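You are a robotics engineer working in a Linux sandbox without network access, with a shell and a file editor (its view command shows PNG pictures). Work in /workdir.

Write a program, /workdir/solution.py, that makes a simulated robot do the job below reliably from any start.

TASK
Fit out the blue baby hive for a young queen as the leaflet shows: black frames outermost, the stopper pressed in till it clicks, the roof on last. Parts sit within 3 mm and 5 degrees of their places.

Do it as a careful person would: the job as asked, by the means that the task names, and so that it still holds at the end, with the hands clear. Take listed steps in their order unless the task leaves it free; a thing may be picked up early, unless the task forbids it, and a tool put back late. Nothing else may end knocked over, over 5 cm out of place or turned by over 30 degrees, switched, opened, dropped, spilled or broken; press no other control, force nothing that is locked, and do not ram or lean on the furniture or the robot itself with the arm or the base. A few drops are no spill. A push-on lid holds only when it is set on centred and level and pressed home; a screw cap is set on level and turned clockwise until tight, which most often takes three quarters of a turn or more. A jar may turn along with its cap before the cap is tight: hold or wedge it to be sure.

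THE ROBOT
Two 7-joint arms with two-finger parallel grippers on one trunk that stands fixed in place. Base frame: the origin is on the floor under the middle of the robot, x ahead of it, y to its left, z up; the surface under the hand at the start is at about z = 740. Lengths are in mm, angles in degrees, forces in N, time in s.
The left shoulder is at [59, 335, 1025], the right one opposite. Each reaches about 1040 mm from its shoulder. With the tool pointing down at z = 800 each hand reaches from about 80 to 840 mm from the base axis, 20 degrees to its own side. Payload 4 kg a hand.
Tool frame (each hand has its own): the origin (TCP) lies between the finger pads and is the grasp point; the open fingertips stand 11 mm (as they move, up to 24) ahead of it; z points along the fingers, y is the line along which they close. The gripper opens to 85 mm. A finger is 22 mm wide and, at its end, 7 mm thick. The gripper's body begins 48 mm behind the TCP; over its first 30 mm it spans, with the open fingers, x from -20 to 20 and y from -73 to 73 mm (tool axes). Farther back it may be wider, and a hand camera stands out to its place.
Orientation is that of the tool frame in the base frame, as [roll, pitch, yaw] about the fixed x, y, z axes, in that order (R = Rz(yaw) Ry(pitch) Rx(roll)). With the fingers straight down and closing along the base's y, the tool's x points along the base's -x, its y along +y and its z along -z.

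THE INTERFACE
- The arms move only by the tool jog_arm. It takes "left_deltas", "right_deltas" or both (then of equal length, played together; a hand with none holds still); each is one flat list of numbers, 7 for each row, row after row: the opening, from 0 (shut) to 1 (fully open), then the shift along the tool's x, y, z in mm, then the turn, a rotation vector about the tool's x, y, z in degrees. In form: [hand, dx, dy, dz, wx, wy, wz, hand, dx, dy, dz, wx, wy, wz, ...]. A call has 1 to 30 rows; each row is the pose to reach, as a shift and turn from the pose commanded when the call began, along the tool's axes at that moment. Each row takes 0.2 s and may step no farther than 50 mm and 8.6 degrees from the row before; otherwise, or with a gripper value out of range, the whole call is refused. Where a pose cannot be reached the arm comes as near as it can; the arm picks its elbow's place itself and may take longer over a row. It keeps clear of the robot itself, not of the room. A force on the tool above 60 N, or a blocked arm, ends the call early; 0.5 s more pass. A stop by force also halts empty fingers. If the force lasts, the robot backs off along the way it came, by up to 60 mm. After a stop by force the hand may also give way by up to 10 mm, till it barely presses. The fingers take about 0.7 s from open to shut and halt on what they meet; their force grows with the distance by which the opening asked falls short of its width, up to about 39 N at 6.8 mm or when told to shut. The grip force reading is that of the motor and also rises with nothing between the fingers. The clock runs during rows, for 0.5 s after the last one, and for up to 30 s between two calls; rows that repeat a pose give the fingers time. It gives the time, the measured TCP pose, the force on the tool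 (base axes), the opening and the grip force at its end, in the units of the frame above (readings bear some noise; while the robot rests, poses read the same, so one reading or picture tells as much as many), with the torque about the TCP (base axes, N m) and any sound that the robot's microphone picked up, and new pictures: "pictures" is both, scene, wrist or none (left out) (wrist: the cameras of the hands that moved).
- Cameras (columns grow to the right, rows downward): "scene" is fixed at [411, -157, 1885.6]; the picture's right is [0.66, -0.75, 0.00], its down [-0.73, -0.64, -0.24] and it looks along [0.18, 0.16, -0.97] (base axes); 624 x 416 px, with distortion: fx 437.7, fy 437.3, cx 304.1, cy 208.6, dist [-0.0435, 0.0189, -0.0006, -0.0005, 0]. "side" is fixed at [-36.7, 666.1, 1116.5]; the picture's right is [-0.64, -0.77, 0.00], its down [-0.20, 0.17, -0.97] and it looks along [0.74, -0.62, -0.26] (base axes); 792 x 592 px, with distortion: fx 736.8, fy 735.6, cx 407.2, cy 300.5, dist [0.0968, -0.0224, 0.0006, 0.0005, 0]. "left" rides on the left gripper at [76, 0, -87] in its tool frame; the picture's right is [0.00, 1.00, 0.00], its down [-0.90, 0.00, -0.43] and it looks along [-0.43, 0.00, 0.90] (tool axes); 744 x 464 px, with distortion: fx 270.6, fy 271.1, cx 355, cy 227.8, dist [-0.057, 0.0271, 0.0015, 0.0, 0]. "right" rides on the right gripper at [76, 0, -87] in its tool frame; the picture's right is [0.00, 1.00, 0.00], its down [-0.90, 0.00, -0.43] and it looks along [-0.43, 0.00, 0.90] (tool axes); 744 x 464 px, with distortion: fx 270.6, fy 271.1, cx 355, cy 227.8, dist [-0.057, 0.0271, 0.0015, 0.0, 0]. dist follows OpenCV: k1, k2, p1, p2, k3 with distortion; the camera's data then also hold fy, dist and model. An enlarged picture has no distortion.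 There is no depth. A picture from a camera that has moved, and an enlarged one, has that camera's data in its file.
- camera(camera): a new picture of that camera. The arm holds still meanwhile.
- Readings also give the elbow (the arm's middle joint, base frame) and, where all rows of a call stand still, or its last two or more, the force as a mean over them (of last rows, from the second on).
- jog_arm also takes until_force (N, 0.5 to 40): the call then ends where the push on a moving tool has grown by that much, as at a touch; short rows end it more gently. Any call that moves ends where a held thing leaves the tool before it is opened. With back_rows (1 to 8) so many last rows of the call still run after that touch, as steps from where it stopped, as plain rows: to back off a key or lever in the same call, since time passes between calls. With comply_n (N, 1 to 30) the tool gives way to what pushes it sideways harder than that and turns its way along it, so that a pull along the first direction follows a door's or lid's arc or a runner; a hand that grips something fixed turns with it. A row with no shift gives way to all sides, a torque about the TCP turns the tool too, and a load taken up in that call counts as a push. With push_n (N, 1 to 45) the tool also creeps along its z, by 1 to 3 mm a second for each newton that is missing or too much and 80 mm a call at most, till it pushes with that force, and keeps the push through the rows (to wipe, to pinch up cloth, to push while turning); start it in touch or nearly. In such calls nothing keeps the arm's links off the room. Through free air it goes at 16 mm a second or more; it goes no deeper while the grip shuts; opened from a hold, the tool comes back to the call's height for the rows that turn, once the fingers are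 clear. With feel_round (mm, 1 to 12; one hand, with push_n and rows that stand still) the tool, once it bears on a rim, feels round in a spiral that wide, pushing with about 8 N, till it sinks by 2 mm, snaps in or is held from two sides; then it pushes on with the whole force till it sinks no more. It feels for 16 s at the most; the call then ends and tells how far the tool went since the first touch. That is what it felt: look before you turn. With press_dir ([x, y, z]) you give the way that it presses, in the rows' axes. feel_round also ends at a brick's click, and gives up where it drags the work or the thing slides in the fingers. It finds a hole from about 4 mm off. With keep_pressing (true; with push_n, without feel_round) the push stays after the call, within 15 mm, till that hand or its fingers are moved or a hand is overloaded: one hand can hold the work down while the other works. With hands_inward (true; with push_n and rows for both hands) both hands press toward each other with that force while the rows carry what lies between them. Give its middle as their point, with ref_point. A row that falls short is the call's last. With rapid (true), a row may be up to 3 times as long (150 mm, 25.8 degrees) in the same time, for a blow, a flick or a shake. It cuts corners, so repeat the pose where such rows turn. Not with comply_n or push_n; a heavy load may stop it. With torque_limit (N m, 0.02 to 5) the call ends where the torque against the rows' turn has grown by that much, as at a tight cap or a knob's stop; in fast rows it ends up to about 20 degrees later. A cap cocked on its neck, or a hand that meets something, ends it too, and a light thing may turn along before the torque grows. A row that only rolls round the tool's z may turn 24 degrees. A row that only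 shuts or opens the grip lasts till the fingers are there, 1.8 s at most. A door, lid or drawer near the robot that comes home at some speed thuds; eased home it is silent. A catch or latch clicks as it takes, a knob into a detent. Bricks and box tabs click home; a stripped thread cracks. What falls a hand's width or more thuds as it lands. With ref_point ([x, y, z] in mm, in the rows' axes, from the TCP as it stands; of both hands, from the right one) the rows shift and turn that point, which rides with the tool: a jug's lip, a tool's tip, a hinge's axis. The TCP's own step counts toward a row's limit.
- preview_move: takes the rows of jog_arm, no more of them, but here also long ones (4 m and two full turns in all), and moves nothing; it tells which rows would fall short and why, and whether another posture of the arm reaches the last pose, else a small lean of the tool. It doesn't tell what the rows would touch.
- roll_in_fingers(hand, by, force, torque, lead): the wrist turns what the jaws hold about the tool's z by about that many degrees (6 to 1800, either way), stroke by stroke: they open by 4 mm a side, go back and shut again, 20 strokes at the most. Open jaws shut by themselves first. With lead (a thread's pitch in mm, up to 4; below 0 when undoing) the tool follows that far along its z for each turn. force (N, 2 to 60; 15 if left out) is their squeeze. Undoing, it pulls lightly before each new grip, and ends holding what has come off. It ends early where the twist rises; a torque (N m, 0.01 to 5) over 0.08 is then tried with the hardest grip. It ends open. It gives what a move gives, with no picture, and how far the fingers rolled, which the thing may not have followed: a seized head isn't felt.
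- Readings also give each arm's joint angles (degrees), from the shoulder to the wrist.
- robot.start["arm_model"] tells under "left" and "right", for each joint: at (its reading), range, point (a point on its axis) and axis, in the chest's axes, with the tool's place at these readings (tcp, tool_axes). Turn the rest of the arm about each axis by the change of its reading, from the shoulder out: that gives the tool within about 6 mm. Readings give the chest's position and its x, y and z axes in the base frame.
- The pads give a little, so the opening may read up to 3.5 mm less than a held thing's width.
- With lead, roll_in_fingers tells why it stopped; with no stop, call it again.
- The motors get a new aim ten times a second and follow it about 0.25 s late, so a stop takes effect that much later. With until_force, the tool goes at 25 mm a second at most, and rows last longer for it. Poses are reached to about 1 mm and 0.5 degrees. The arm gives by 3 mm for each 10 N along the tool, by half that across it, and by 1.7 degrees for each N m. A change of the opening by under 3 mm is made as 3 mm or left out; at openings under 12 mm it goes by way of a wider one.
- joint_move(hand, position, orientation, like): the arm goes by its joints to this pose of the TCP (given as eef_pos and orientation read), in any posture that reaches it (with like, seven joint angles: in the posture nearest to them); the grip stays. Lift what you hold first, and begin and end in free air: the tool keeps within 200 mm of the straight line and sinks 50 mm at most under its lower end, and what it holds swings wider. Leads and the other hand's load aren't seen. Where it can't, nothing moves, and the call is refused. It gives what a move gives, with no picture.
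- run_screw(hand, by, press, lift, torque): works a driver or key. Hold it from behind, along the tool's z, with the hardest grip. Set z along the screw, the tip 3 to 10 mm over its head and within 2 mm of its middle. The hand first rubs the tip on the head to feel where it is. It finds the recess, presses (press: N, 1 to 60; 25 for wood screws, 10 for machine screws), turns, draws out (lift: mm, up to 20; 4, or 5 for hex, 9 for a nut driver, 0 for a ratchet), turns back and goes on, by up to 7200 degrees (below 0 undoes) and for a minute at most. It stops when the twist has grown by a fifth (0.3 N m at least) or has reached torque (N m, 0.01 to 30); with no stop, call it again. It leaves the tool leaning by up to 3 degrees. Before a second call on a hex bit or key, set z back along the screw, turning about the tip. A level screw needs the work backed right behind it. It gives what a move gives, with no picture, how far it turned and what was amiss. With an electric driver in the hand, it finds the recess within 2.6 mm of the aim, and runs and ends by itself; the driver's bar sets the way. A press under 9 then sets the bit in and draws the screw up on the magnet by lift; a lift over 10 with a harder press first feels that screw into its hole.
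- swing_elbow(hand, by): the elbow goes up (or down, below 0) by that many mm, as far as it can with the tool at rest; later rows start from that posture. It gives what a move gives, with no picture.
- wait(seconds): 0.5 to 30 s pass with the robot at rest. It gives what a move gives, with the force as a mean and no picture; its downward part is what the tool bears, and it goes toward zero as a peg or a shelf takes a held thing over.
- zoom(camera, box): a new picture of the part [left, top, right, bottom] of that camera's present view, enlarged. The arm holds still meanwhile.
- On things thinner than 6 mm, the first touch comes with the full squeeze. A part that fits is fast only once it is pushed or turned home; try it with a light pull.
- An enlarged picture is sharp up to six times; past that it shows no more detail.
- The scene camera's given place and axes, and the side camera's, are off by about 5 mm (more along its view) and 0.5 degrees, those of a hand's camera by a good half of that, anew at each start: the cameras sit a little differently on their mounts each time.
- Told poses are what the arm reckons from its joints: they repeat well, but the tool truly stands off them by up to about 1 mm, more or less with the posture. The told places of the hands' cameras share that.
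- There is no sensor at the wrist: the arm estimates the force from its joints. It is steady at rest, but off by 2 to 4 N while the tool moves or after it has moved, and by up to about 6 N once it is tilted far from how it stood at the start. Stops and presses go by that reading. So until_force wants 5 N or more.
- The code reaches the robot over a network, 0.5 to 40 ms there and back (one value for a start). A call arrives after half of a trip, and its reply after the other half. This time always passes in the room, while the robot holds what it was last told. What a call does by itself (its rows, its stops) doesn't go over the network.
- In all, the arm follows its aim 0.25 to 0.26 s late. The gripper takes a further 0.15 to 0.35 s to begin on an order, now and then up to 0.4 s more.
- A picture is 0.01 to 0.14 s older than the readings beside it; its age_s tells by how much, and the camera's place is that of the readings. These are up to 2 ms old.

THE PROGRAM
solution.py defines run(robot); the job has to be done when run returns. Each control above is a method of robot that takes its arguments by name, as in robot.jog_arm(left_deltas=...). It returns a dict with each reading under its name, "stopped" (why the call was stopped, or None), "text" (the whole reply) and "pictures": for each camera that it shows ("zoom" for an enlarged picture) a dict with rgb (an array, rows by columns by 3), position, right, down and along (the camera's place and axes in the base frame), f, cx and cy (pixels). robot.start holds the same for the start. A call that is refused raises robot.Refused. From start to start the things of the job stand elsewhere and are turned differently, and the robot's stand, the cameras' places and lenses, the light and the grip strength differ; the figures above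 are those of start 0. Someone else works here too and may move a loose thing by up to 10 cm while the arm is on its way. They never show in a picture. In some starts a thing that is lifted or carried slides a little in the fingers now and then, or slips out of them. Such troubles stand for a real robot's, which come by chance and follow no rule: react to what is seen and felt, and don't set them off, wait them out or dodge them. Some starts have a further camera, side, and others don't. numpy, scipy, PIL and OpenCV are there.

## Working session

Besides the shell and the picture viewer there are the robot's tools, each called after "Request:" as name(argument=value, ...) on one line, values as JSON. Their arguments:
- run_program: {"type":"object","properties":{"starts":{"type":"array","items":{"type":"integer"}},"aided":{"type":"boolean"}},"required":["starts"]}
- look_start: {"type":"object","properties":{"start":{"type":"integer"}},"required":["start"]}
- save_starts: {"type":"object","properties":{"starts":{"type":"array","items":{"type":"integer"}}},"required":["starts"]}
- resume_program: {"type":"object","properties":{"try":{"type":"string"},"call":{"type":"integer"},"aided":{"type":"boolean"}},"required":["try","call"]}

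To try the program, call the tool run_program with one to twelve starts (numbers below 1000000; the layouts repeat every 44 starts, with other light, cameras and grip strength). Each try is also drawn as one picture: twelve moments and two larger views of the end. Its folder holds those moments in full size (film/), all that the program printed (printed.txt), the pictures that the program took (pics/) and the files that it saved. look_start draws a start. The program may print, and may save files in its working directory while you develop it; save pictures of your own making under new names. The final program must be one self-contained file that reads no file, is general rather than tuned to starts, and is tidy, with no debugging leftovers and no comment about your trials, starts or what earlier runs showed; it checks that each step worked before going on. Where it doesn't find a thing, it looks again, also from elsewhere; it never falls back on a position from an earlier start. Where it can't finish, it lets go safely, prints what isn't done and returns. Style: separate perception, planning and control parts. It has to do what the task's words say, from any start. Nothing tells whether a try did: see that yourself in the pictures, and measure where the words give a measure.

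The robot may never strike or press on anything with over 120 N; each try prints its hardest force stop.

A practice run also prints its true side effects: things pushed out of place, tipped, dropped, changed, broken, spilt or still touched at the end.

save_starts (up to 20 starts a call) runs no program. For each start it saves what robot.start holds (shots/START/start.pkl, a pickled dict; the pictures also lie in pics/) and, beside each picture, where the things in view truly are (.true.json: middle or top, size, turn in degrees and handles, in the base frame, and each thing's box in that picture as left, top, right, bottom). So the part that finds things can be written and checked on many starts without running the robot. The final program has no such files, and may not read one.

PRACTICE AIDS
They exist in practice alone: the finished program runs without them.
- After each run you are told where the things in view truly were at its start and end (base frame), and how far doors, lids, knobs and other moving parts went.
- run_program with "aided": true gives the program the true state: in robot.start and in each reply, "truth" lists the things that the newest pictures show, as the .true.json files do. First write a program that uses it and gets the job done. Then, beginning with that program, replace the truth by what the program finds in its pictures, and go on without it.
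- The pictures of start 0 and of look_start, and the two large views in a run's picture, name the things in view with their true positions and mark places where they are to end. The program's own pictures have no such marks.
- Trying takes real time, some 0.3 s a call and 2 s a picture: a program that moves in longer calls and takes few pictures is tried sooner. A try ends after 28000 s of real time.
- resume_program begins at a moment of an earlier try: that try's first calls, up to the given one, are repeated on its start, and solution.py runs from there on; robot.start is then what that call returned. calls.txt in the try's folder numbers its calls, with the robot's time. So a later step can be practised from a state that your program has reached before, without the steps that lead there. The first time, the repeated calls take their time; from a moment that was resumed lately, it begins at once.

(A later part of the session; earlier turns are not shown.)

Request:
run_program(starts=[1,3,4,7,8,9], aided=true)

```text
start 1: the program ran to its end; ended at 2685 s after 1359 calls; force stops 0; side effects: none; picture: runs/025_start1/film.png
truly, at the start (base frame, mm): baby hive middle [679.0, -5.0, 797.0], turned -96.0 degrees; queen excluder middle [584.0, 338.0, 796.0], turned -89.0 degrees; feeder middle [582.0, 407.0, 796.0], turned -89.0 degrees; fondant block middle [627.0, 186.0, 784.0], turned -89.0 degrees; entrance slide middle [619.0, 267.0, 774.0], turned -89.0 degrees; fondant block middle [557.0, 184.0, 784.0], turned -89.0 degrees; vent slide middle [549.0, 266.0, 774.0], turned -89.0 degrees; foundation frame middle [741.0, 348.0, 800.0], turned -89.0 degrees; comb frame middle [740.0, 398.0, 800.0], turned -89.0 degrees; comb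 frame middle [744.0, 248.0, 800.0], turned -89.0 degrees; comb frame middle [745.0, 198.0, 800.0], turned -89.0 degrees; foundation frame middle [743.0, 298.0, 800.0], turned -89.0 degrees; inner cover middle [608.0, -340.0, 759.0], turned -93.0 degrees; hive roof middle [765.0, -374.0, 777.0], turned -93.0 degrees; feed hole stopper middle [599.0, -490.0, 757.0], turned -93.0 degrees; comb board middle [665.0, 297.0, 787.0], turned -89.0 degrees
truly, at the end (base frame, mm): baby hive middle [669.0, -6.0, 797.0], turned -92.0 degrees; queen excluder middle [678.0, -80.0, 798.0], turned 88.0 degrees; feeder middle [676.0, -106.0, 798.0], turned -92.0 degrees; fondant block middle [655.0, -105.0, 790.0], turned -91.0 degrees; entrance slide middle [605.0, 56.0, 779.0], turned -92.0 degrees; fondant block middle [696.0, -107.0, 790.0], turned -92.0 degrees; vent slide middle [601.0, -63.0, 779.0], turned -92.0 degrees; foundation frame middle [678.0, -55.0, 804.0], turned 88.0 degrees; comb frame middle [682.0, 53.0, 804.0], turned -92.0 degrees; comb frame middle [680.0, 17.0, 804.0], turned -92.0 degrees; comb frame middle [679.0, -19.0, 804.0], turned -92.0 degrees; foundation frame middle [683.0, 89.0, 804.0], turned -92.0 degrees; inner cover middle [680.0, -6.0, 858.0], turned -92.0 degrees; hive roof middle [679.0, -6.0, 872.0], turned -92.0 degrees; feed hole stopper middle [677.0, -100.0, 857.0], turned -95.0 degrees; comb board middle [664.0, 296.0, 787.0], turned -89.0 degrees
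ndant block
! c496 DROP black frame at [734. 269. 923.]
! located c526 v129 black frame [742. 287. 803.] lean 5 err 0.6 tilt 5
! RECOVERED black frame
! c636 DROP comb frame at [701.  52. 923.]
! located c665 v170 comb frame [699.  60. 862.] lean 92 err 1.4 tilt 90
! plan L any w10.6 ax2 cost 28.7 skew0 open25
! take_up failed c688
! plan L any w10.6 ax2 cost 28.7 skew0 open25
! take_up failed c712
! plan L any w10.6 ax2 cost 28.7 skew0 open25
! take_up failed c735
! plan L any w10.6 ax2 cost 28.7 skew0 open25
! take_up failed c759
! plan R any w10.6 ax2 cost 48.5 skew0 open25
! take_up failed c784
! plan R any w10.6 ax2 cost 48.5 skew0 open25
! located c826 v202 comb frame [699.  61. 861.] lean 90 err 0.9 tilt 90
! plan R any w10.6 ax2 cost 32.4 skew0 open25
! meet c848 v207 w18.0 ax0
! RECOVERED comb frame
! c909 DROP black frame at [719. 205. 923.]
! located c937 v228 black frame [729. 239. 790.] lean 179 err 1.1 tilt 180
! plan L any w18.0 ax0 cost 11.4 skew0 open32
! meet c958 v233 w18.0 ax0
! RECOVERED black frame
! c1025 DROP entrance slide at [600. 109. 907.]
! located c1056 v256 entrance slide [560.  12. 753.] lean 90 err 1.1 tilt 90
! RECOVERED entrance slide
! c1121 DROP vent slide at [555. 205. 907.]
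! located c1149 v281 vent slide [549. 230. 774.] lean 4 err 0.4 tilt 3
! RECOVERED vent slide
! c1209 DROP inner cover at [664. -81. 892.]
! located c1239 v306 inner cover [ 656. -116.  867.] lean 0 err 1.4 tilt 0
! RECOVERED inner cover
Done: the hive is fitted out.

start 3: the program ran to its end; ended at 2340 s after 1220 calls; force stops 0; side effects: hive cover was dropped, not set down; hive fondant1 was dropped, not set down; hive frame0 was dropped, not set down; picture: runs/025_start3/film.png
truly, at the start (base frame, mm): baby hive middle [729.0, -22.0, 797.0], turned -102.0 degrees; queen excluder middle [601.0, 327.0, 796.0], turned -89.0 degrees; feeder middle [600.0, 396.0, 796.0], turned -89.0 degrees; fondant block middle [645.0, 174.0, 784.0], turned -89.0 degrees; entrance slide middle [636.0, 256.0, 774.0], turned -89.0 degrees; fondant block middle [575.0, 173.0, 784.0], turned -89.0 degrees; vent slide middle [566.0, 255.0, 774.0], turned -89.0 degrees; foundation frame middle [759.0, 337.0, 800.0], turned -89.0 degrees; comb frame middle [758.0, 387.0, 800.0], turned -89.0 degrees; comb frame middle [761.0, 237.0, 800.0], turned -89.0 degrees; comb frame middle [762.0, 187.0, 800.0], turned -89.0 degrees; foundation frame middle [760.0, 287.0, 800.0], turned -89.0 degrees; inner cover middle [618.0, -352.0, 759.0], turned -94.0 degrees; hive roof middle [774.0, -387.0, 777.0], turned -94.0 degrees; feed hole stopper middle [609.0, -502.0, 757.0], turned -94.0 degrees; comb board middle [682.0, 285.0, 787.0], turned -89.0 degrees
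truly, at the end (base frame, mm): baby hive middle [692.0, -25.0, 797.0], turned -99.0 degrees; queen excluder middle [692.0, -100.0, 798.0], turned -99.0 degrees; feeder middle [688.0, -125.0, 798.0], turned 82.0 degrees; fondant block middle [667.0, -123.0, 790.0], turned 81.0 degrees; entrance slide middle [636.0, 44.0, 779.0], turned -99.0 degrees; fondant block middle [709.0, -129.0, 790.0], turned 81.0 degrees; vent slide middle [618.0, -73.0, 779.0], turned -99.0 degrees; foundation frame middle [717.0, 68.0, 804.0], turned -99.0 degrees; comb frame middle [712.0, 33.0, 804.0], turned -99.0 degrees; comb frame middle [706.0, -4.0, 804.0], turned -99.0 degrees; comb frame middle [700.0, -40.0, 804.0], turned -99.0 degrees; foundation frame middle [695.0, -75.0, 804.0], turned -99.0 degrees; inner cover middle [703.0, -26.0, 858.0], turned -99.0 degrees; hive roof middle [702.0, -27.0, 872.0], turned -99.0 degrees; feed hole stopper middle [688.0, -119.0, 857.0], turned -75.0 degrees; comb board middle [675.0, 288.0, 787.0], turned -91.0 degrees
n R any w21.0 ax0 cost 4.6 skew2 open43
! meet c292 v71 w21.0 ax0
! RECOVERED fondant block
! c370 DROP fondant block at [660. -76. 917.]
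! located c399 v96 fondant block [712. -40. 768.] lean 89 err 0.7 tilt 90
! plan L any w21.0 ax0 cost 3.5 skew5 open43
! meet c421 v101 w21.0 ax0
! inspect False fondant block None
! located c502 v122 fondant block [ 668. -123.  789.] lean 2 err 1.7 tilt 180
! plan None
! inspect True fondant block [ 2.63 -1.14  6.61  1.36  0.8  -0.32]
! plan None
! inspect False fondant block None
! located c550 v138 fondant block [ 668. -124.  789.] lean 1 err 1.8 tilt 180
! plan None
! inspect False fondant block None
! c564 the fondant block does not sit in its place
! SKIPPING fondant block
! c587 DROP black frame at [724. 112. 924.]
! located c615 v155 black frame [849. 124. 753.] lean 96 err 1.1 tilt 96
! plan L any w7.5 ax2 cost 24.4 skew6 open30
! meet c638 v160 w18.0 ax0
! RECOVERED black frame
! c870 DROP vent slide at [604. -61. 907.]
! located c902 v234 vent slide [ 609. -172.  754.] lean 88 err 2.0 tilt 90
! RECOVERED vent slide
! c970 DROP inner cover at [ 641. -271.  892.]
! located c999 v261 inner cover [ 633. -313.  759.] lean 0 err 2.2 tilt 0
! RECOVERED inner cover
! c1047 DROP stopper at [ 609. -503.  903.]
! located c1077 v282 stopper [ 676. -513.  757.] lean 0 err 1.3 tilt 0
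! RECOVERED stopper
! c1145 the roof slipped out of the fingers
! located c1174 v306 roof [ 758. -392.  776.] lean 1 err 2.0 tilt 0
Done: the hive is fitted out.

start 4: the program ran to its end; ended at 3451 s after 1664 calls; force stops 0; side effects: hive fondant0 was dropped, not set down; hive feeder was dropped, not set down; hive fondant1 was dropped, not set down; picture: runs/025_start4/film.png
truly, at the start (base frame, mm): baby hive middle [710.0, -11.0, 797.0], turned -86.0 degrees; queen excluder middle [599.0, 325.0, 796.0], turned -88.0 degrees; feeder middle [597.0, 393.0, 796.0], turned -88.0 degrees; fondant block middle [643.0, 173.0, 784.0], turned -88.0 degrees; entrance slide middle [634.0, 254.0, 774.0], turned -88.0 degrees; fondant block middle [573.0, 171.0, 784.0], turned -88.0 degrees; vent slide middle [564.0, 252.0, 774.0], turned -88.0 degrees; foundation frame middle [757.0, 336.0, 800.0], turned -88.0 degrees; comb frame middle [755.0, 386.0, 800.0], turned -88.0 degrees; comb frame middle [759.0, 236.0, 800.0], turned -88.0 degrees; comb frame middle [761.0, 186.0, 800.0], turned -88.0 degrees; foundation frame middle [758.0, 286.0, 800.0], turned -88.0 degrees; inner cover middle [597.0, -342.0, 759.0], turned -88.0 degrees; hive roof middle [756.0, -362.0, 777.0], turned -88.0 degrees; feed hole stopper middle [602.0, -493.0, 757.0], turned -88.0 degrees
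truly, at the end (base frame, mm): baby hive middle [673.0, -29.0, 797.0], turned -99.0 degrees; queen excluder middle [537.0, 62.0, 742.0], turned 59.0 degrees; feeder middle [668.0, -129.0, 798.0], turned -99.0 degrees; fondant block middle [647.0, -126.0, 790.0], turned -100.0 degrees; entrance slide middle [617.0, 40.0, 779.0], turned -99.0 degrees; fondant block middle [690.0, -133.0, 790.0], turned -99.0 degrees; vent slide middle [598.0, -77.0, 779.0], turned -99.0 degrees; foundation frame middle [698.0, 63.0, 804.0], turned -99.0 degrees; comb frame middle [682.0, -44.0, 804.0], turned -99.0 degrees; comb frame middle [687.0, -7.0, 804.0], turned 81.0 degrees; comb frame middle [693.0, 28.0, 804.0], turned -99.0 degrees; foundation frame middle [676.0, -78.0, 804.0], turned -99.0 degrees; inner cover middle [684.0, -30.0, 858.0], turned -99.0 degrees; hive roof middle [684.0, -30.0, 872.0], turned -99.0 degrees; feed hole stopper middle [669.0, -123.0, 857.0], turned -136.0 degrees; comb board middle [681.0, 287.0, 787.0], turned -88.0 degrees
ilt 46
! plan L own w18.0 ax0 cost 2.0 skew5 open40
! RECOVERED black frame
! take_up failed c863
! take_up failed c874
! plan L own w18.0 ax0 cost 0.0 skew3 open50
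! take_up failed c885
! plan L own w18.0 ax0 cost 0.0 skew4 open50
! take_up failed c899
! c911 DROP comb frame at [693.  23. 924.]
! located c940 v211 comb frame [692.  23. 804.] lean 0 err 0.3 tilt 0
! plan L own w18.0 ax0 cost 1.5 skew10 open32
! take_up failed c953
! plan L own w18.0 ax0 cost 1.0 skew2 open32
! RECOVERED comb frame
! c1007 DROP comb frame at [700.  39. 923.]
! located c1043 v236 comb frame [882.  48. 749.] lean 90 err 1.2 tilt 90
! plan None
! drag c1049 ('L', '[865.9 57.5 781.8 | 180.0 -30.0 -45.0]', array([-12., -15.,  -0.])) 4s
! located c1096 v246 comb frame [872.  37. 749.] lean 90 err 0.7 tilt 90
! plan L any w10.6 ax2 cost 48.6 skew5 open19
! meet c1118 v251 w18.0 ax0
! RECOVERED comb frame
! c1218 DROP black frame at [749. 242. 924.]
! located c1260 v287 black frame [751. 227. 758.] lean 89 err 0.9 tilt 90
! plan L any w7.0 ax1 cost 23.8 skew0 open21
! meet c1282 v292 w18.0 ax0
! RECOVERED black frame
! c1347 DROP entrance slide at [635. 254. 907.]
! located c1377 v315 entrance slide [654. 438. 750.] lean 68 err 1.6 tilt 70
! plan L any w40.0 ax0 cost 18.0 skew0 open54
! meet c1399 v320 w12.0 ax0
! RECOVERED entrance slide
! c1543 DROP stopper at [ 663. -155.  903.]
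! located c1572 v367 stopper [ 657. -180.  750.] lean 3 err 2.0 tilt 0
! RECOVERED stopper
Done: the hive is fitted out.

start 7: the program ran to its end; ended at 5304 s after 3269 calls; force stops 0; side effects: none; picture: runs/025_start7/film.png
truly, at the start (base frame, mm): baby hive middle [721.0, -19.0, 797.0], turned -66.0 degrees; queen excluder middle [590.0, 351.0, 796.0], turned -91.0 degrees; feeder middle [591.0, 419.0, 796.0], turned -91.0 degrees; fondant block middle [628.0, 197.0, 784.0], turned -91.0 degrees; entrance slide middle [622.0, 279.0, 774.0], turned -91.0 degrees; fondant block middle [558.0, 197.0, 784.0], turned -91.0 degrees; vent slide middle [552.0, 280.0, 774.0], turned -91.0 degrees; foundation frame middle [748.0, 355.0, 800.0], turned -91.0 degrees; comb frame middle [748.0, 405.0, 800.0], turned -91.0 degrees; comb frame middle [746.0, 255.0, 800.0], turned -91.0 degrees; comb frame middle [746.0, 205.0, 800.0], turned -91.0 degrees; foundation frame middle [747.0, 305.0, 800.0], turned -91.0 degrees; inner cover middle [607.0, -333.0, 759.0], turned -93.0 degrees; hive roof middle [763.0, -365.0, 777.0], turned -93.0 degrees; feed hole stopper middle [600.0, -484.0, 757.0], turned -93.0 degrees; roof board middle [693.0, -362.0, 744.0], turned -93.0 degrees
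truly, at the end (base frame, mm): baby hive middle [667.0, 130.0, 797.0], turned -101.0 degrees; queen excluder middle [664.0, 55.0, 798.0], turned -101.0 degrees; feeder middle [658.0, 30.0, 798.0], turned -101.0 degrees; fondant block middle [690.0, 186.0, 760.0], turned 120.0 degrees; entrance slide middle [614.0, 201.0, 779.0], turned -101.0 degrees; fondant block middle [680.0, 24.0, 790.0], turned -100.0 degrees; vent slide middle [591.0, 85.0, 779.0], turned -101.0 degrees; foundation frame middle [699.0, 230.0, 812.0], turned -98.0 degrees; comb frame middle [684.0, 158.0, 813.0], turned -102.0 degrees; comb frame middle [691.0, 193.0, 813.0], turned -91.0 degrees; comb frame middle [676.0, 115.0, 804.0], turned -101.0 degrees; foundation frame middle [668.0, 80.0, 804.0], turned -101.0 degrees; inner cover middle [595.0, -332.0, 759.0], turned -92.0 degrees; hive roof middle [677.0, 127.0, 872.0], turned -101.0 degrees; feed hole stopper middle [600.0, -484.0, 757.0], turned -93.0 degrees; comb board middle [695.0, 402.0, 787.0], turned -93.0 degrees
iled c2041
! plan L own w18.0 ax0 cost 1.5 skew4 open50
! take_up failed c2052
! take_up failed c2063
! plan L own w18.0 ax0 cost 1.5 skew6 open40
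! located c2094 v621 comb frame [683. 152. 813.] lean 1 err 0.8 tilt 0
! c2248 the comb frame does not go into its place
! located c2281 v707 comb frame [683. 152. 813.] lean 2 err 1.7 tilt 0
! plan L own w18.0 ax0 cost 0.5 skew10 open32
! c2438 the comb frame does not go into its place
! c2444 the comb frame does not sit in its place
! SKIPPING comb frame
! c2533 DROP vent slide at [579. 177. 908.]
! located c2563 v819 vent slide [601. 307. 755.] lean 57 err 2.2 tilt 60
! plan L any w40.0 ax0 cost 19.0 skew0 open54
! meet c2583 v824 w12.0 ax0
! RECOVERED vent slide
! c2708 the inner cover does not go into its place
! located c2744 v867 inner cover [ 602. -334.  759.] lean 0 err 1.0 tilt 0
! c2819 the inner cover does not go into its place
! located c2857 v899 inner cover [ 598. -333.  759.] lean 0 err 0.7 tilt 0
! c2932 the inner cover does not go into its place
! located c2968 v931 inner cover [ 599. -333.  758.] lean 0 err 1.5 tilt 0
! c3043 the inner cover does not go into its place
! located c3079 v963 inner cover [ 594. -333.  759.] lean 0 err 1.1 tilt 0
! c3154 the inner cover does not go into its place
! c3160 the inner cover does not sit in its place
! SKIPPING inner cover
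! c3186 DROP roof at [695.   4. 911.]
! located c3216 v999 roof [701. -41. 841.] lean 32 err 0.5 tilt 32
! RECOVERED roof
Done: the hive is fitted out.

start 8: the program ran to its end; ended at 1877 s after 1025 calls; force stops 0; side effects: none; picture: runs/025_start8/film.png
truly, at the start (base frame, mm): baby hive middle [718.0, -9.0, 797.0], turned -82.0 degrees; queen excluder middle [607.0, 341.0, 796.0], turned -94.0 degrees; feeder middle [611.0, 409.0, 796.0], turned -94.0 degrees; fondant block middle [637.0, 185.0, 784.0], turned -94.0 degrees; entrance slide middle [636.0, 267.0, 774.0], turned -94.0 degrees; fondant block middle [568.0, 189.0, 784.0], turned -94.0 degrees; vent slide middle [566.0, 272.0, 774.0], turned -94.0 degrees; foundation frame middle [765.0, 337.0, 800.0], turned -94.0 degrees; comb frame middle [768.0, 387.0, 800.0], turned -94.0 degrees; comb frame middle [759.0, 238.0, 800.0], turned -94.0 degrees; comb frame middle [756.0, 188.0, 800.0], turned -94.0 degrees; foundation frame middle [762.0, 287.0, 800.0], turned -94.0 degrees; inner cover middle [592.0, -325.0, 759.0], turned -95.0 degrees; hive roof middle [747.0, -363.0, 777.0], turned -95.0 degrees; feed hole stopper middle [579.0, -476.0, 757.0], turned -95.0 degrees; roof board middle [677.0, -357.0, 744.0], turned -95.0 degrees
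truly, at the end (base frame, mm): baby hive middle [720.0, -11.0, 797.0], turned -82.0 degrees; queen excluder middle [741.0, -83.0, 798.0], turned 98.0 degrees; feeder middle [745.0, -106.0, 798.0], turned -82.0 degrees; fondant block middle [725.0, -107.0, 790.0], turned -82.0 degrees; entrance slide middle [646.0, 39.0, 779.0], turned -82.0 degrees; fondant block middle [768.0, -102.0, 790.0], turned -82.0 degrees; vent slide middle [663.0, -79.0, 779.0], turned -82.0 degrees; foundation frame middle [738.0, -58.0, 804.0], turned -81.0 degrees; comb frame middle [722.0, 49.0, 804.0], turned 98.0 degrees; comb frame middle [728.0, 13.0, 804.0], turned -82.0 degrees; comb frame middle [732.0, -23.0, 804.0], turned -82.0 degrees; foundation frame middle [717.0, 84.0, 804.0], turned -82.0 degrees; inner cover middle [731.0, -8.0, 858.0], turned -82.0 degrees; hive roof middle [729.0, -9.0, 872.0], turned -82.0 degrees; feed hole stopper middle [744.0, -101.0, 857.0], turned -159.0 degrees; roof board middle [677.0, -357.0, 744.0], turned -95.0 degrees
! c64 DROP queen excluder at [733. -65. 928.]
! located c96 v26 queen excluder [731. -51. 874.] lean 47 err 0.5 tilt 47
! plan R any w4.0 ax0 cost 8.1 skew0 open18
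! meet c118 v31 w4.0 ax0
! RECOVERED queen excluder
! c181 DROP feeder at [612. 403. 929.]
! located c210 v52 feeder [609. 409. 797.] lean 0 err 1.3 tilt 0
! RECOVERED feeder
! inspect True fondant block [-1.79  1.6   0.6   0.05 -0.14 -0.34]
! c342 DROP black frame at [761. 284. 923.]
! located c371 v101 black frame [762. 287. 803.] lean 0 err 2.8 tilt 0
! RECOVERED black frame
! c419 DROP comb frame at [729. 105. 923.]
! located c449 v122 comb frame [706. 140. 783.] lean 15 err 0.6 tilt 15
! plan L any w18.0 ax0 cost 13.6 skew0 open32
! meet c469 v127 w18.0 ax0
! RECOVERED comb frame
! c689 the entrance slide does not go into its place
! located c723 v199 entrance slide [636. 267. 775.] lean 4 err 1.0 tilt 4
! c824 DROP inner cover at [726. -18. 891.]
! located c854 v237 inner cover [718. -37. 866.] lean 0 err 1.1 tilt 0
! RECOVERED inner cover
! c903 DROP stopper at [ 731. -131.  904.]
! located c932 v258 stopper [ 728. -154.  749.] lean 0 err 0.9 tilt 0
! RECOVERED stopper
Done: the hive is fitted out.

start 9: the program ran to its end; ended at 2946 s after 1441 calls; force stops 0; side effects: hive fondant0 was dropped, not set down; hive cover was dropped, not set down; hive feeder was dropped, not set down; picture: runs/025_start9/film.png
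truly, at the start (base frame, mm): baby hive middle [734.0, -25.0, 797.0], turned -107.0 degrees; queen excluder middle [609.0, 330.0, 796.0], turned -92.0 degrees; feeder middle [612.0, 398.0, 796.0], turned -92.0 degrees; fondant block middle [643.0, 175.0, 784.0], turned -92.0 degrees; entrance slide middle [639.0, 257.0, 774.0], turned -92.0 degrees; fondant block middle [573.0, 178.0, 784.0], turned -92.0 degrees; vent slide middle [569.0, 260.0, 774.0], turned -92.0 degrees; foundation frame middle [767.0, 330.0, 800.0], turned -92.0 degrees; comb frame middle [769.0, 380.0, 800.0], turned -92.0 degrees; comb frame middle [763.0, 230.0, 800.0], turned -92.0 degrees; comb frame middle [761.0, 180.0, 800.0], turned -92.0 degrees; foundation frame middle [765.0, 280.0, 800.0], turned -92.0 degrees; inner cover middle [587.0, -322.0, 759.0], turned -91.0 degrees; hive roof middle [745.0, -350.0, 777.0], turned -91.0 degrees; feed hole stopper middle [584.0, -473.0, 757.0], turned -91.0 degrees
truly, at the end (base frame, mm): baby hive middle [703.0, -21.0, 797.0], turned -94.0 degrees; queen excluder middle [708.0, -96.0, 798.0], turned -94.0 degrees; feeder middle [706.0, -121.0, 798.0], turned -94.0 degrees; fondant block middle [683.0, -119.0, 790.0], turned -95.0 degrees; entrance slide middle [641.0, 43.0, 779.0], turned -94.0 degrees; fondant block middle [728.0, -122.0, 790.0], turned -91.0 degrees; vent slide middle [633.0, -75.0, 779.0], turned -94.0 degrees; foundation frame middle [721.0, 73.0, 804.0], turned -94.0 degrees; comb frame middle [718.0, 37.0, 804.0], turned 86.0 degrees; comb frame middle [732.0, 118.0, 782.0], turned -99.0 degrees; comb frame middle [844.0, 15.0, 749.0], turned 179.0 degrees; foundation frame middle [710.0, -70.0, 804.0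], turned -94.0 degrees; inner cover middle [714.0, -21.0, 858.0], turned -94.0 degrees; hive roof middle [714.0, -21.0, 872.0], turned -94.0 degrees; feed hole stopper middle [708.0, -114.0, 857.0], turned -84.0 degrees; roof board middle [675.0, -349.0, 744.0], turned -91.0 degrees
w0 open25
! located c812 v208 comb frame [745. 121. 782.] lean 0 err 1.0 tilt 0
! plan L any w10.6 ax2 cost 25.1 skew5 open43
! located c841 v217 comb frame [745. 121. 782.] lean 1 err 1.3 tilt 0
! plan L any w10.6 ax2 cost 25.1 skew5 open43
! located c870 v226 comb frame [745. 121. 782.] lean 1 err 1.3 tilt 0
! plan L any w10.6 ax2 cost 25.1 skew5 open43
! take_up failed c886
! plan R any w18.0 ax0 cost 23.3 skew0 open32
! take_up failed c906
! c906 the comb frame could not be picked up
! SKIPPING comb frame
! c930 DROP comb frame at [737.  73. 925.]
! located c960 v242 comb frame [843.  28. 749.] lean 90 err 1.2 tilt 90
! plan None
! drag c966 ('R', '[873.3 33.1 782.0 | 180.0 -50.0 60.0]', array([ -0., -15.,   0.])) 3s
! located c1003 v252 comb frame [843.  14. 749.] lean 90 err 1.3 tilt 90
! plan None
! drag c1009 None 5s
! c1009 the comb frame lies out of the hands' reach
! SKIPPING comb frame
! stock again c1054 left
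! c1105 DROP vent slide at [620. -72. 907.]
! located c1136 v289 vent slide [ 608. -205.  754.] lean 39 err 1.5 tilt 42
! plan R any w40.0 ax0 cost 18.0 skew0 open54
! meet c1159 v294 w12.0 ax0
! RECOVERED vent slide
! c1234 DROP inner cover at [ 602. -286.  891.]
! located c1266 v319 inner cover [ 594. -303.  759.] lean 1 err 1.4 tilt 0
! RECOVERED inner cover
! c1359 DROP roof at [719. -79. 924.]
! located c1388 v352 roof [ 759. -188.  845.] lean 33 err 1.7 tilt 33
! plan R own w18.0 ax1 cost 1.5 skew7 open50
! RECOVERED roof
Done: the hive is fitted out.
```

```bash
cd /workdir; for s in 1 3 4 7; do echo == $s; grep '^!' runs/025_start$s/log.txt | cut -c1-130; done
```

```text
== 1
! c63 DROP queen excluder at [644.  87. 928.]
! located c146 v42 queen excluder [675. 151. 785.] lean 21 err 0.5 tilt 21
! plan L any w4.0 ax0 cost 7.9 skew0 open18
! meet c166 v47 w4.0 ax0
! meet c189 v50 w4.0 ax0
! RECOVERED queen excluder
! c295 DROP fondant block at [701. -98. 918.]
! located c323 v82 fondant block [678.  41. 768.] lean 91 err 1.7 tilt 90
! plan L any w21.0 ax0 cost 5.0 skew3 open53
! meet c347 v87 w21.0 ax0
! meet c360 v89 w21.0 ax0
! meet c375 v91 w21.0 ax0
! inspect True fondant block [-0.38 -1.89 -1.67 -0.26  1.3  -0.82]
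! RECOVERED fondant block
! c496 DROP black frame at [734. 269. 923.]
! located c526 v129 black frame [742. 287. 803.] lean 5 err 0.6 tilt 5
! RECOVERED black frame
! c636 DROP comb frame at [701.  52. 923.]
! located c665 v170 comb frame [699.  60. 862.] lean 92 err 1.4 tilt 90
! plan L any w10.6 ax2 cost 28.7 skew0 open25
! take_up failed c688
! plan L any w10.6 ax2 cost 28.7 skew0 open25
! take_up failed c712
! plan L any w10.6 ax2 cost 28.7 skew0 open25
! take_up failed c735
! plan L any w10.6 ax2 cost 28.7 skew0 open25
! take_up failed c759
! plan R any w10.6 ax2 cost 48.5 skew0 open25
! take_up failed c784
! plan R any w10.6 ax2 cost 48.5 skew0 open25
! located c826 v202 comb frame [699.  61. 861.] lean 90 err 0.9 tilt 90
! plan R any w10.6 ax2 cost 32.4 skew0 open25
! meet c848 v207 w18.0 ax0
! RECOVERED comb frame
! c909 DROP black frame at [719. 205. 923.]
! located c937 v228 black frame [729. 239. 790.] lean 179 err 1.1 tilt 180
! plan L any w18.0 ax0 cost 11.4 skew0 open32
! meet c958 v233 w18.0 ax0
! RECOVERED black frame
! c1025 DROP entrance slide at [600. 109. 907.]
! located c1056 v256 entrance slide [560.  12. 753.] lean 90 err 1.1 tilt 90
! RECOVERED entrance slide
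! c1121 DROP vent slide at [555. 205. 907.]
! located c1149 v281 vent slide [549. 230. 774.] lean 4 err 0.4 tilt 3
! RECOVERED vent slide
! c1209 DROP inner cover at [664. -81. 892.]
! located c1239 v306 inner cover [ 656. -116.  867.] lean 0 err 1.4 tilt 0
! RECOVERED inner cover
== 3
! c110 DROP feeder at [ 686. -113.  930.]
! located c140 v38 feeder [ 684. -139.  874.] lean 50 err 1.4 tilt 51
! plan R any w30.0 ax0 cost 8.0 skew0 open44
! meet c162 v43 w6.0 ax1
! RECOVERED feeder
! c239 DROP fondant block at [687. -72. 917.]
! located c268 v66 fondant block [713.   1. 767.] lean 91 err 0.7 tilt 90
! plan R any w21.0 ax0 cost 4.6 skew2 open43
! meet c292 v71 w21.0 ax0
! RECOVERED fondant block
! c370 DROP fondant block at [660. -76. 917.]
! located c399 v96 fondant block [712. -40. 768.] lean 89 err 0.7 tilt 90
! plan L any w21.0 ax0 cost 3.5 skew5 open43
! meet c421 v101 w21.0 ax0
! inspect False fondant block None
! located c502 v122 fondant block [ 668. -123.  789.] lean 2 err 1.7 tilt 180
! plan None
! inspect True fondant block [ 2.63 -1.14  6.61  1.36  0.8  -0.32]
! plan None
! inspect False fondant block None
! located c550 v138 fondant block [ 668. -124.  789.] lean 1 err 1.8 tilt 180
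! plan None
! inspect False fondant block None
! c564 the fondant block does not sit in its place
! SKIPPING fondant block
! c587 DROP black frame at [724. 112. 924.]
! located c615 v155 black frame [849. 124. 753.] lean 96 err 1.1 tilt 96
! plan L any w7.5 ax2 cost 24.4 skew6 open30
! meet c638 v160 w18.0 ax0
! RECOVERED black frame
! c870 DROP vent slide at [604. -61. 907.]
! located c902 v234 vent slide [ 609. -172.  754.] lean 88 err 2.0 tilt 90
! RECOVERED vent slide
! c970 DROP inner cover at [ 641. -271.  892.]
! located c999 v261 inner cover [ 633. -313.  759.] lean 0 err 2.2 tilt 0
! RECOVERED inner cover
! c1047 DROP stopper at [ 609. -503.  903.]
! located c1077 v282 stopper [ 676. -513.  757.] lean 0 err 1.3 tilt 0
! RECOVERED stopper
! c1145 the roof slipped out of the fingers
! located c1174 v306 roof [ 758. -392.  776.] lean 1 err 2.0 tilt 0
== 4
! c79 DROP queen excluder at [644. 107. 929.]
! located c110 v29 queen excluder [584. 124. 748.] lean 85 err 0.6 tilt 85
! plan None
! drag c116 ('L', '[573.5 119.3 775.6 | 180.0 -40.0 15.0]', array([-67., -75.,  -0.])) 3s
! located c148 v39 queen excluder [527.  62. 742.] lean 90 err 0.3 tilt 90
! plan R any w4.0 ax0 cost 9.7 skew10 open26
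! take_up failed c172
! plan L any w4.0 ax0 cost 8.2 skew5 open26
! take_up failed c198
! plan R any w4.0 ax0 cost 9.4 skew10 open26
! take_up failed c224
! plan L any w4.0 ax0 cost 9.9 skew5 open26
! take_up failed c251
! plan R any w4.0 ax0 cost 9.9 skew10 open26
! take_up failed c277
! plan L any w4.0 ax0 cost 9.4 skew10 open26
! take_up failed c304
! plan R any w4.0 ax0 cost 18.4 skew10 open26
! take_up failed c330
! plan L any w4.0 ax0 cost 13.4 skew5 open26
! take_up failed c357
! plan L any w4.0 ax0 cost 18.4 skew5 open26
! take_up failed c381
! c381 the queen excluder could not be picked up
! SKIPPING queen excluder
! c405 DROP feeder at [650.  88. 929.]
! located c433 v87 feeder [628. 108. 788.] lean 0 err 0.5 tilt 0
! RECOVERED feeder
! stock again c482 left
! c505 DROP fondant block at [574. 176. 916.]
! located c536 v115 fondant block [569. 184. 785.] lean 180 err 1.2 tilt 0
! RECOVERED fondant block
! c607 DROP fondant block at [644. 162. 917.]
! located c635 v140 fondant block [686. 210. 759.] lean 90 err 0.9 tilt 90
! plan R any w35.0 ax1 cost 13.1 skew0 open49
! c659 the fondant block slipped out of the fingers
! located c686 v152 fondant block [635. 172. 760.] lean 89 err 2.0 tilt 90
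! plan R any w35.0 ax1 cost 4.6 skew0 open49
! meet c711 v157 w21.0 ax0
! RECOVERED fondant block
! c777 DROP black frame at [732. 225. 923.]
! located c805 v180 black frame [758. 253. 848.] lean 46 err 0.9 tilt 46
! plan L own w18.0 ax0 cost 2.0 skew5 open40
! RECOVERED black frame
! take_up failed c863
! take_up failed c874
! plan L own w18.0 ax0 cost 0.0 skew3 open50
! take_up failed c885
! plan L own w18.0 ax0 cost 0.0 skew4 open50
! take_up failed c899
! c911 DROP comb frame at [693.  23. 924.]
! located c940 v211 comb frame [692.  23. 804.] lean 0 err 0.3 tilt 0
! plan L own w18.0 ax0 cost 1.5 skew10 open32
! take_up failed c953
! plan L own w18.0 ax0 cost 1.0 skew2 open32
! RECOVERED comb frame
! c1007 DROP comb frame at [700.  39. 923.]
! located c1043 v236 comb frame [882.  48. 749.] lean 90 err 1.2 tilt 90
! plan None
! drag c1049 ('L', '[865.9 57.5 781.8 | 180.0 -30.0 -45.0]', array([-12., -15.,  -0.])) 4s
! located c1096 v246 comb frame [872.  37. 749.] lean 90 err 0.7 tilt 90
! plan L any w10.6 ax2 cost 48.6 skew5 open19
! meet c1118 v251 w18.0 ax0
! RECOVERED comb frame
! c1218 DROP black frame at [749. 242. 924.]
! located c1260 v287 black frame [751. 227. 758.] lean 89 err 0.9 tilt 90
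! plan L any w7.0 ax1 cost 23.8 skew0 open21
! meet c1282 v292 w18.0 ax0
! RECOVERED black frame
! c1347 DROP entrance slide at [635. 254. 907.]
! located c1377 v315 entrance slide [654. 438. 750.] lean 68 err 1.6 tilt 70
! plan L any w40.0 ax0 cost 18.0 skew0 open54
! meet c1399 v320 w12.0 ax0
! RECOVERED entrance slide
! c1543 DROP stopper at [ 663. -155.  903.]
! located c1572 v367 stopper [ 657. -180.  750.] lean 3 err 2.0 tilt 0
! RECOVERED stopper
== 7
! inspect True fondant block [-1.35  1.89 -0.45 -0.19  0.54 -0.38]
! c193 DROP fondant block at [681. -84. 916.]
! located c225 v62 fondant block [685. -67. 761.] lean 90 err 1.2 tilt 90
! plan None
! hive nearer [-90.   0.]
! located c318 v87 fondant block [601. -67. 761.] lean 90 err 0.7 tilt 90
! plan None
! hive nearer [0. 0.]
! drag c324 ('L', '[601.9 -52.0 794.9 | 180.0 0.0 15.0]', array([-0., 60.,  0.])) 3s
! located c356 v97 fondant block [601.  -8. 762.] lean 89 err 2.1 tilt 90
! plan None
! hive nearer [0. 0.]
! drag c362 ('L', '[614.0 -14.1 796.2 | 180.0 0.0 -15.0]', array([-0., 30., -0.])) 2s
! located c394 v107 fondant block [601.  22. 761.] lean 90 err 1.3 tilt 90
! plan None
! hive nearer [0. 0.]
! drag c400 ('L', '[612.7 16.3 795.5 | 180.0 0.0 -15.0]', array([  0., -15.,  -0.])) 2s
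! located c432 v117 fondant block [601.   7. 762.] lean 90 err 2.1 tilt 90
! plan None
! hive nearer [0. 0.]
! drag c438 ('L', '[615.8 8.0 799.6 | 180.0 -20.0 30.0]', array([-0., 15.,  0.])) 2s
! located c470 v127 fondant block [600.  23. 761.] lean 90 err 1.3 tilt 90
! plan None
! hive nearer [0. 0.]
! drag c476 ('L', '[620.0 10.8 797.4 | 180.0 -10.0 0.0]', array([  0., -15.,  -0.])) 1s
! located c508 v137 fondant block [600.   7. 761.] lean 90 err 1.6 tilt 90
! plan None
! hive nearer [0. 0.]
! drag c514 ('L', '[615.2 8.4 798.6 | 180.0 -20.0 30.0]', array([-0., 15.,  0.])) 2s
! located c546 v147 fondant block [599.  23. 762.] lean 89 err 1.7 tilt 90
! plan None
! hive nearer [0. 0.]
! drag c552 ('L', '[599.2 6.1 797.1 | 180.0 -10.0 0.0]', array([  0., -15.,  -0.])) 2s
! located c584 v157 fondant block [600.   8. 761.] lean 90 err 1.2 tilt 90
! plan None
! hive nearer [0. 0.]
! drag c590 ('L', '[615.2 9.0 798.1 | 180.0 -20.0 30.0]', array([-0., 15., -0.])) 2s
! located c622 v167 fondant block [599.  24. 762.] lean 89 err 2.6 tilt 90
! plan None
! hive nearer [0. 0.]
! drag c628 ('L', '[608.7 -3.0 796.4 | 180.0 0.0 -15.0]', array([-0., 15.,  0.])) 1s
! located c660 v177 fondant block [599.  39. 760.] lean 90 err 1.0 tilt 90
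! c660 the fondant block could not be picked up
! SKIPPING fondant block
! inspect True black frame [-0.3  -0.42  8.94  0.44  0.35 -0.  ]
! plan L own w18.0 ax0 cost 0.0 skew12 open50
! take_up failed c727
! plan L own w18.0 ax0 cost 1.5 skew4 open50
! take_up failed c741
! plan L own w18.0 ax0 cost 0.0 skew12 open50
! inspect True black frame [ 0.35  0.72  8.96 -0.11  0.26 -0.03]
! plan L own w18.0 ax0 cost 0.0 skew12 open50
! take_up failed c863
! plan L own w18.0 ax0 cost 1.5 skew4 open50
! take_up failed c877
! plan L own w18.0 ax0 cost 0.0 skew12 open50
! inspect True black frame [-3.16 -0.98 -0.21  0.28  0.47  0.15]
! plan None
! inspect True black frame [-3.12 -0.81  0.13  0.18  0.28  0.2 ]
! plan None
! inspect False black frame None
! c934 the black frame does not sit in its place
! SKIPPING black frame
! c958 DROP comb frame at [721. 153. 924.]
! located c995 v285 comb frame [872.  16. 749.] lean 90 err 0.9 tilt 90
! plan L any w10.6 ax2 cost 48.6 skew5 open19
! take_up failed c1021
! plan L any w10.6 ax2 cost 48.6 skew10 open19
! meet c1046 v294 w18.0 ax0
! c1077 the hive is not where it was
! hive again c1078 left
! inspect True comb frame [-0.28 -0.46  9.06 -0.15  0.01 -0.27]
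! inspect True comb frame [ 0.02  0.36  8.99 -0.02  0.03  0.09]
! inspect True comb frame [-0.09  0.38  8.86 -0.02  0.01 -0.07]
! inspect True comb frame [ 0.4   0.33  8.97 -0.05  0.07  0.09]
! c1279 the comb frame does not sit in its place
! SKIPPING comb frame
! stock again c1293 left
! c1366 the comb frame does not go into its place
! located c1399 v392 comb frame [778. 497. 803.] lean 0 err 2.9 tilt 0
! c1472 the comb frame does not go into its place
! located c1505 v424 comb frame [778. 498. 802.] lean 0 err 2.4 tilt 0
! inspect True comb frame [-0.11 -0.77  9.   -0.15 -0.1  -0.02]
! plan L own w18.0 ax0 cost 0.5 skew10 open32
! c1610 the comb frame does not go into its place
! located c1643 v465 comb frame [685. 150. 813.] lean 1 err 0.8 tilt 0
! plan L own w18.0 ax0 cost 1.5 skew10 open32
! c1719 the comb frame does not go into its place
! c1725 the comb frame does not sit in its place
! SKIPPING comb frame
! c1747 the comb frame slipped out of the fingers
! located c1775 v503 comb frame [768. 298. 802.] lean 0 err 2.5 tilt 0
! c1792 DROP comb frame at [676. 115. 924.]
! located c1820 v515 comb frame [683. 150. 814.] lean 2 err 1.4 tilt 0
! plan L own w18.0 ax0 cost 0.5 skew10 open32
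! c1974 the comb frame does not go into its place
! located c2007 v601 comb frame [677. 115. 804.] lean 1 err 0.4 tilt 0
! take_up failed c2017
! take_up failed c2028
! plan L own w18.0 ax0 cost 1.5 skew3 open50
! take_up failed c2041
! plan L own w18.0 ax0 cost 1.5 skew4 open50
! take_up failed c2052
! take_up failed c2063
! plan L own w18.0 ax0 cost 1.5 skew6 open40
! located c2094 v621 comb frame [683. 152. 813.] lean 1 err 0.8 tilt 0
! c2248 the comb frame does not go into its place
! located c2281 v707 comb frame [683. 152. 813.] lean 2 err 1.7 tilt 0
! plan L own w18.0 ax0 cost 0.5 skew10 open32
! c2438 the comb frame does not go into its place
! c2444 the comb frame does not sit in its place
! SKIPPING comb frame
! c2533 DROP vent slide at [579. 177. 908.]
! located c2563 v819 vent slide [601. 307. 755.] lean 57 err 2.2 tilt 60
! plan L any w40.0 ax0 cost 19.0 skew0 open54
! meet c2583 v824 w12.0 ax0
! RECOVERED vent slide
! c2708 the inner cover does not go into its place
! located c2744 v867 inner cover [ 602. -334.  759.] lean 0 err 1.0 tilt 0
! c2819 the inner cover does not go into its place
! located c2857 v899 inner cover [ 598. -333.  759.] lean 0 err 0.7 tilt 0
! c2932 the inner cover does not go into its place
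! located c2968 v931 inner cover [ 599. -333.  758.] lean 0 err 1.5 tilt 0
! c3043 the inner cover does not go into its place
! located c3079 v963 inner cover [ 594. -333.  759.] lean 0 err 1.1 tilt 0
! c3154 the inner cover does not go into its place
! c3160 the inner cover does not sit in its place
! SKIPPING inner cover
! c3186 DROP roof at [695.   4. 911.]
! located c3216 v999 roof [701. -41. 841.] lean 32 err 0.5 tilt 32
! RECOVERED roof
```

```bash
cd /workdir && for s in 8 9; do echo == $s; grep '^!' runs/025_start$s/log.txt | cut -c1-130; done
```

```text
== 8
! c64 DROP queen excluder at [733. -65. 928.]
! located c96 v26 queen excluder [731. -51. 874.] lean 47 err 0.5 tilt 47
! plan R any w4.0 ax0 cost 8.1 skew0 open18
! meet c118 v31 w4.0 ax0
! RECOVERED queen excluder
! c181 DROP feeder at [612. 403. 929.]
! located c210 v52 feeder [609. 409. 797.] lean 0 err 1.3 tilt 0
! RECOVERED feeder
! inspect True fondant block [-1.79  1.6   0.6   0.05 -0.14 -0.34]
! c342 DROP black frame at [761. 284. 923.]
! located c371 v101 black frame [762. 287. 803.] lean 0 err 2.8 tilt 0
! RECOVERED black frame
! c419 DROP comb frame at [729. 105. 923.]
! located c449 v122 comb frame [706. 140. 783.] lean 15 err 0.6 tilt 15
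! plan L any w18.0 ax0 cost 13.6 skew0 open32
! meet c469 v127 w18.0 ax0
! RECOVERED comb frame
! c689 the entrance slide does not go into its place
! located c723 v199 entrance slide [636. 267. 775.] lean 4 err 1.0 tilt 4
! c824 DROP inner cover at [726. -18. 891.]
! located c854 v237 inner cover [718. -37. 866.] lean 0 err 1.1 tilt 0
! RECOVERED inner cover
! c903 DROP stopper at [ 731. -131.  904.]
! located c932 v258 stopper [ 728. -154.  749.] lean 0 err 0.9 tilt 0
! RECOVERED stopper
== 9
! c77 DROP queen excluder at [633. 222. 928.]
! located c105 v29 queen excluder [644. 228. 770.] lean 114 err 1.8 tilt 114
! plan L any w4.0 ax0 cost 13.5 skew7 open26
! take_up failed c129
! plan L any w4.0 ax0 cost 14.0 skew7 open26
! take_up failed c153
! plan L any w4.0 ax0 cost 10.3 skew10 open18
! meet c175 v42 w4.0 ax0
! RECOVERED queen excluder
! c241 DROP feeder at [617. 388. 929.]
! located c271 v65 feeder [614. 392. 797.] lean 0 err 1.9 tilt 0
! RECOVERED feeder
! c366 DROP fondant block at [648. 126. 916.]
! located c394 v99 fondant block [645. 148. 785.] lean 180 err 1.9 tilt 0
! RECOVERED fondant block
! c486 DROP comb frame at [729. 115. 923.]
! located c516 v135 comb frame [787. 125. 788.] lean 83 err 1.6 tilt 83
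! plan L any w18.0 ax0 cost 19.7 skew0 open26
! meet c538 v140 w18.0 ax0
! RECOVERED comb frame
! c608 DROP comb frame at [730.  75. 923.]
! located c638 v163 comb frame [746. 121. 782.] lean 1 err 1.1 tilt 0
! plan R any w10.6 ax2 cost 16.3 skew10 open33
! take_up failed c662
! plan L any w10.6 ax2 cost 25.1 skew0 open25
! located c694 v176 comb frame [745. 121. 782.] lean 1 err 1.4 tilt 0
! plan L any w10.6 ax2 cost 25.1 skew5 open43
! located c726 v186 comb frame [746. 121. 783.] lean 1 err 1.3 tilt 0
! plan L any w10.6 ax2 cost 25.1 skew5 open43
! located c755 v195 comb frame [745. 121. 782.] lean 1 err 1.5 tilt 0
! plan R any w10.6 ax2 cost 16.3 skew10 open33
! take_up failed c780
! plan L any w10.6 ax2 cost 25.1 skew0 open25
! located c812 v208 comb frame [745. 121. 782.] lean 0 err 1.0 tilt 0
! plan L any w10.6 ax2 cost 25.1 skew5 open43
! located c841 v217 comb frame [745. 121. 782.] lean 1 err 1.3 tilt 0
! plan L any w10.6 ax2 cost 25.1 skew5 open43
! located c870 v226 comb frame [745. 121. 782.] lean 1 err 1.3 tilt 0
! plan L any w10.6 ax2 cost 25.1 skew5 open43
! take_up failed c886
! plan R any w18.0 ax0 cost 23.3 skew0 open32
! take_up failed c906
! c906 the comb frame could not be picked up
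! SKIPPING comb frame
! c930 DROP comb frame at [737.  73. 925.]
! located c960 v242 comb frame [843.  28. 749.] lean 90 err 1.2 tilt 90
! plan None
! drag c966 ('R', '[873.3 33.1 782.0 | 180.0 -50.0 60.0]', array([ -0., -15.,   0.])) 3s
! located c1003 v252 comb frame [843.  14. 749.] lean 90 err 1.3 tilt 90
! plan None
! drag c1009 None 5s
! c1009 the comb frame lies out of the hands' reach
! SKIPPING comb frame
! stock again c1054 left
! c1105 DROP vent slide at [620. -72. 907.]
! located c1136 v289 vent slide [ 608. -205.  754.] lean 39 err 1.5 tilt 42
! plan R any w40.0 ax0 cost 18.0 skew0 open54
! meet c1159 v294 w12.0 ax0
! RECOVERED vent slide
! c1234 DROP inner cover at [ 602. -286.  891.]
! located c1266 v319 inner cover [ 594. -303.  759.] lean 1 err 1.4 tilt 0
! RECOVERED inner cover
! c1359 DROP roof at [719. -79. 924.]
! located c1388 v352 roof [ 759. -188.  845.] lean 33 err 1.7 tilt 33
! plan R own w18.0 ax1 cost 1.5 skew7 open50
! RECOVERED roof
```

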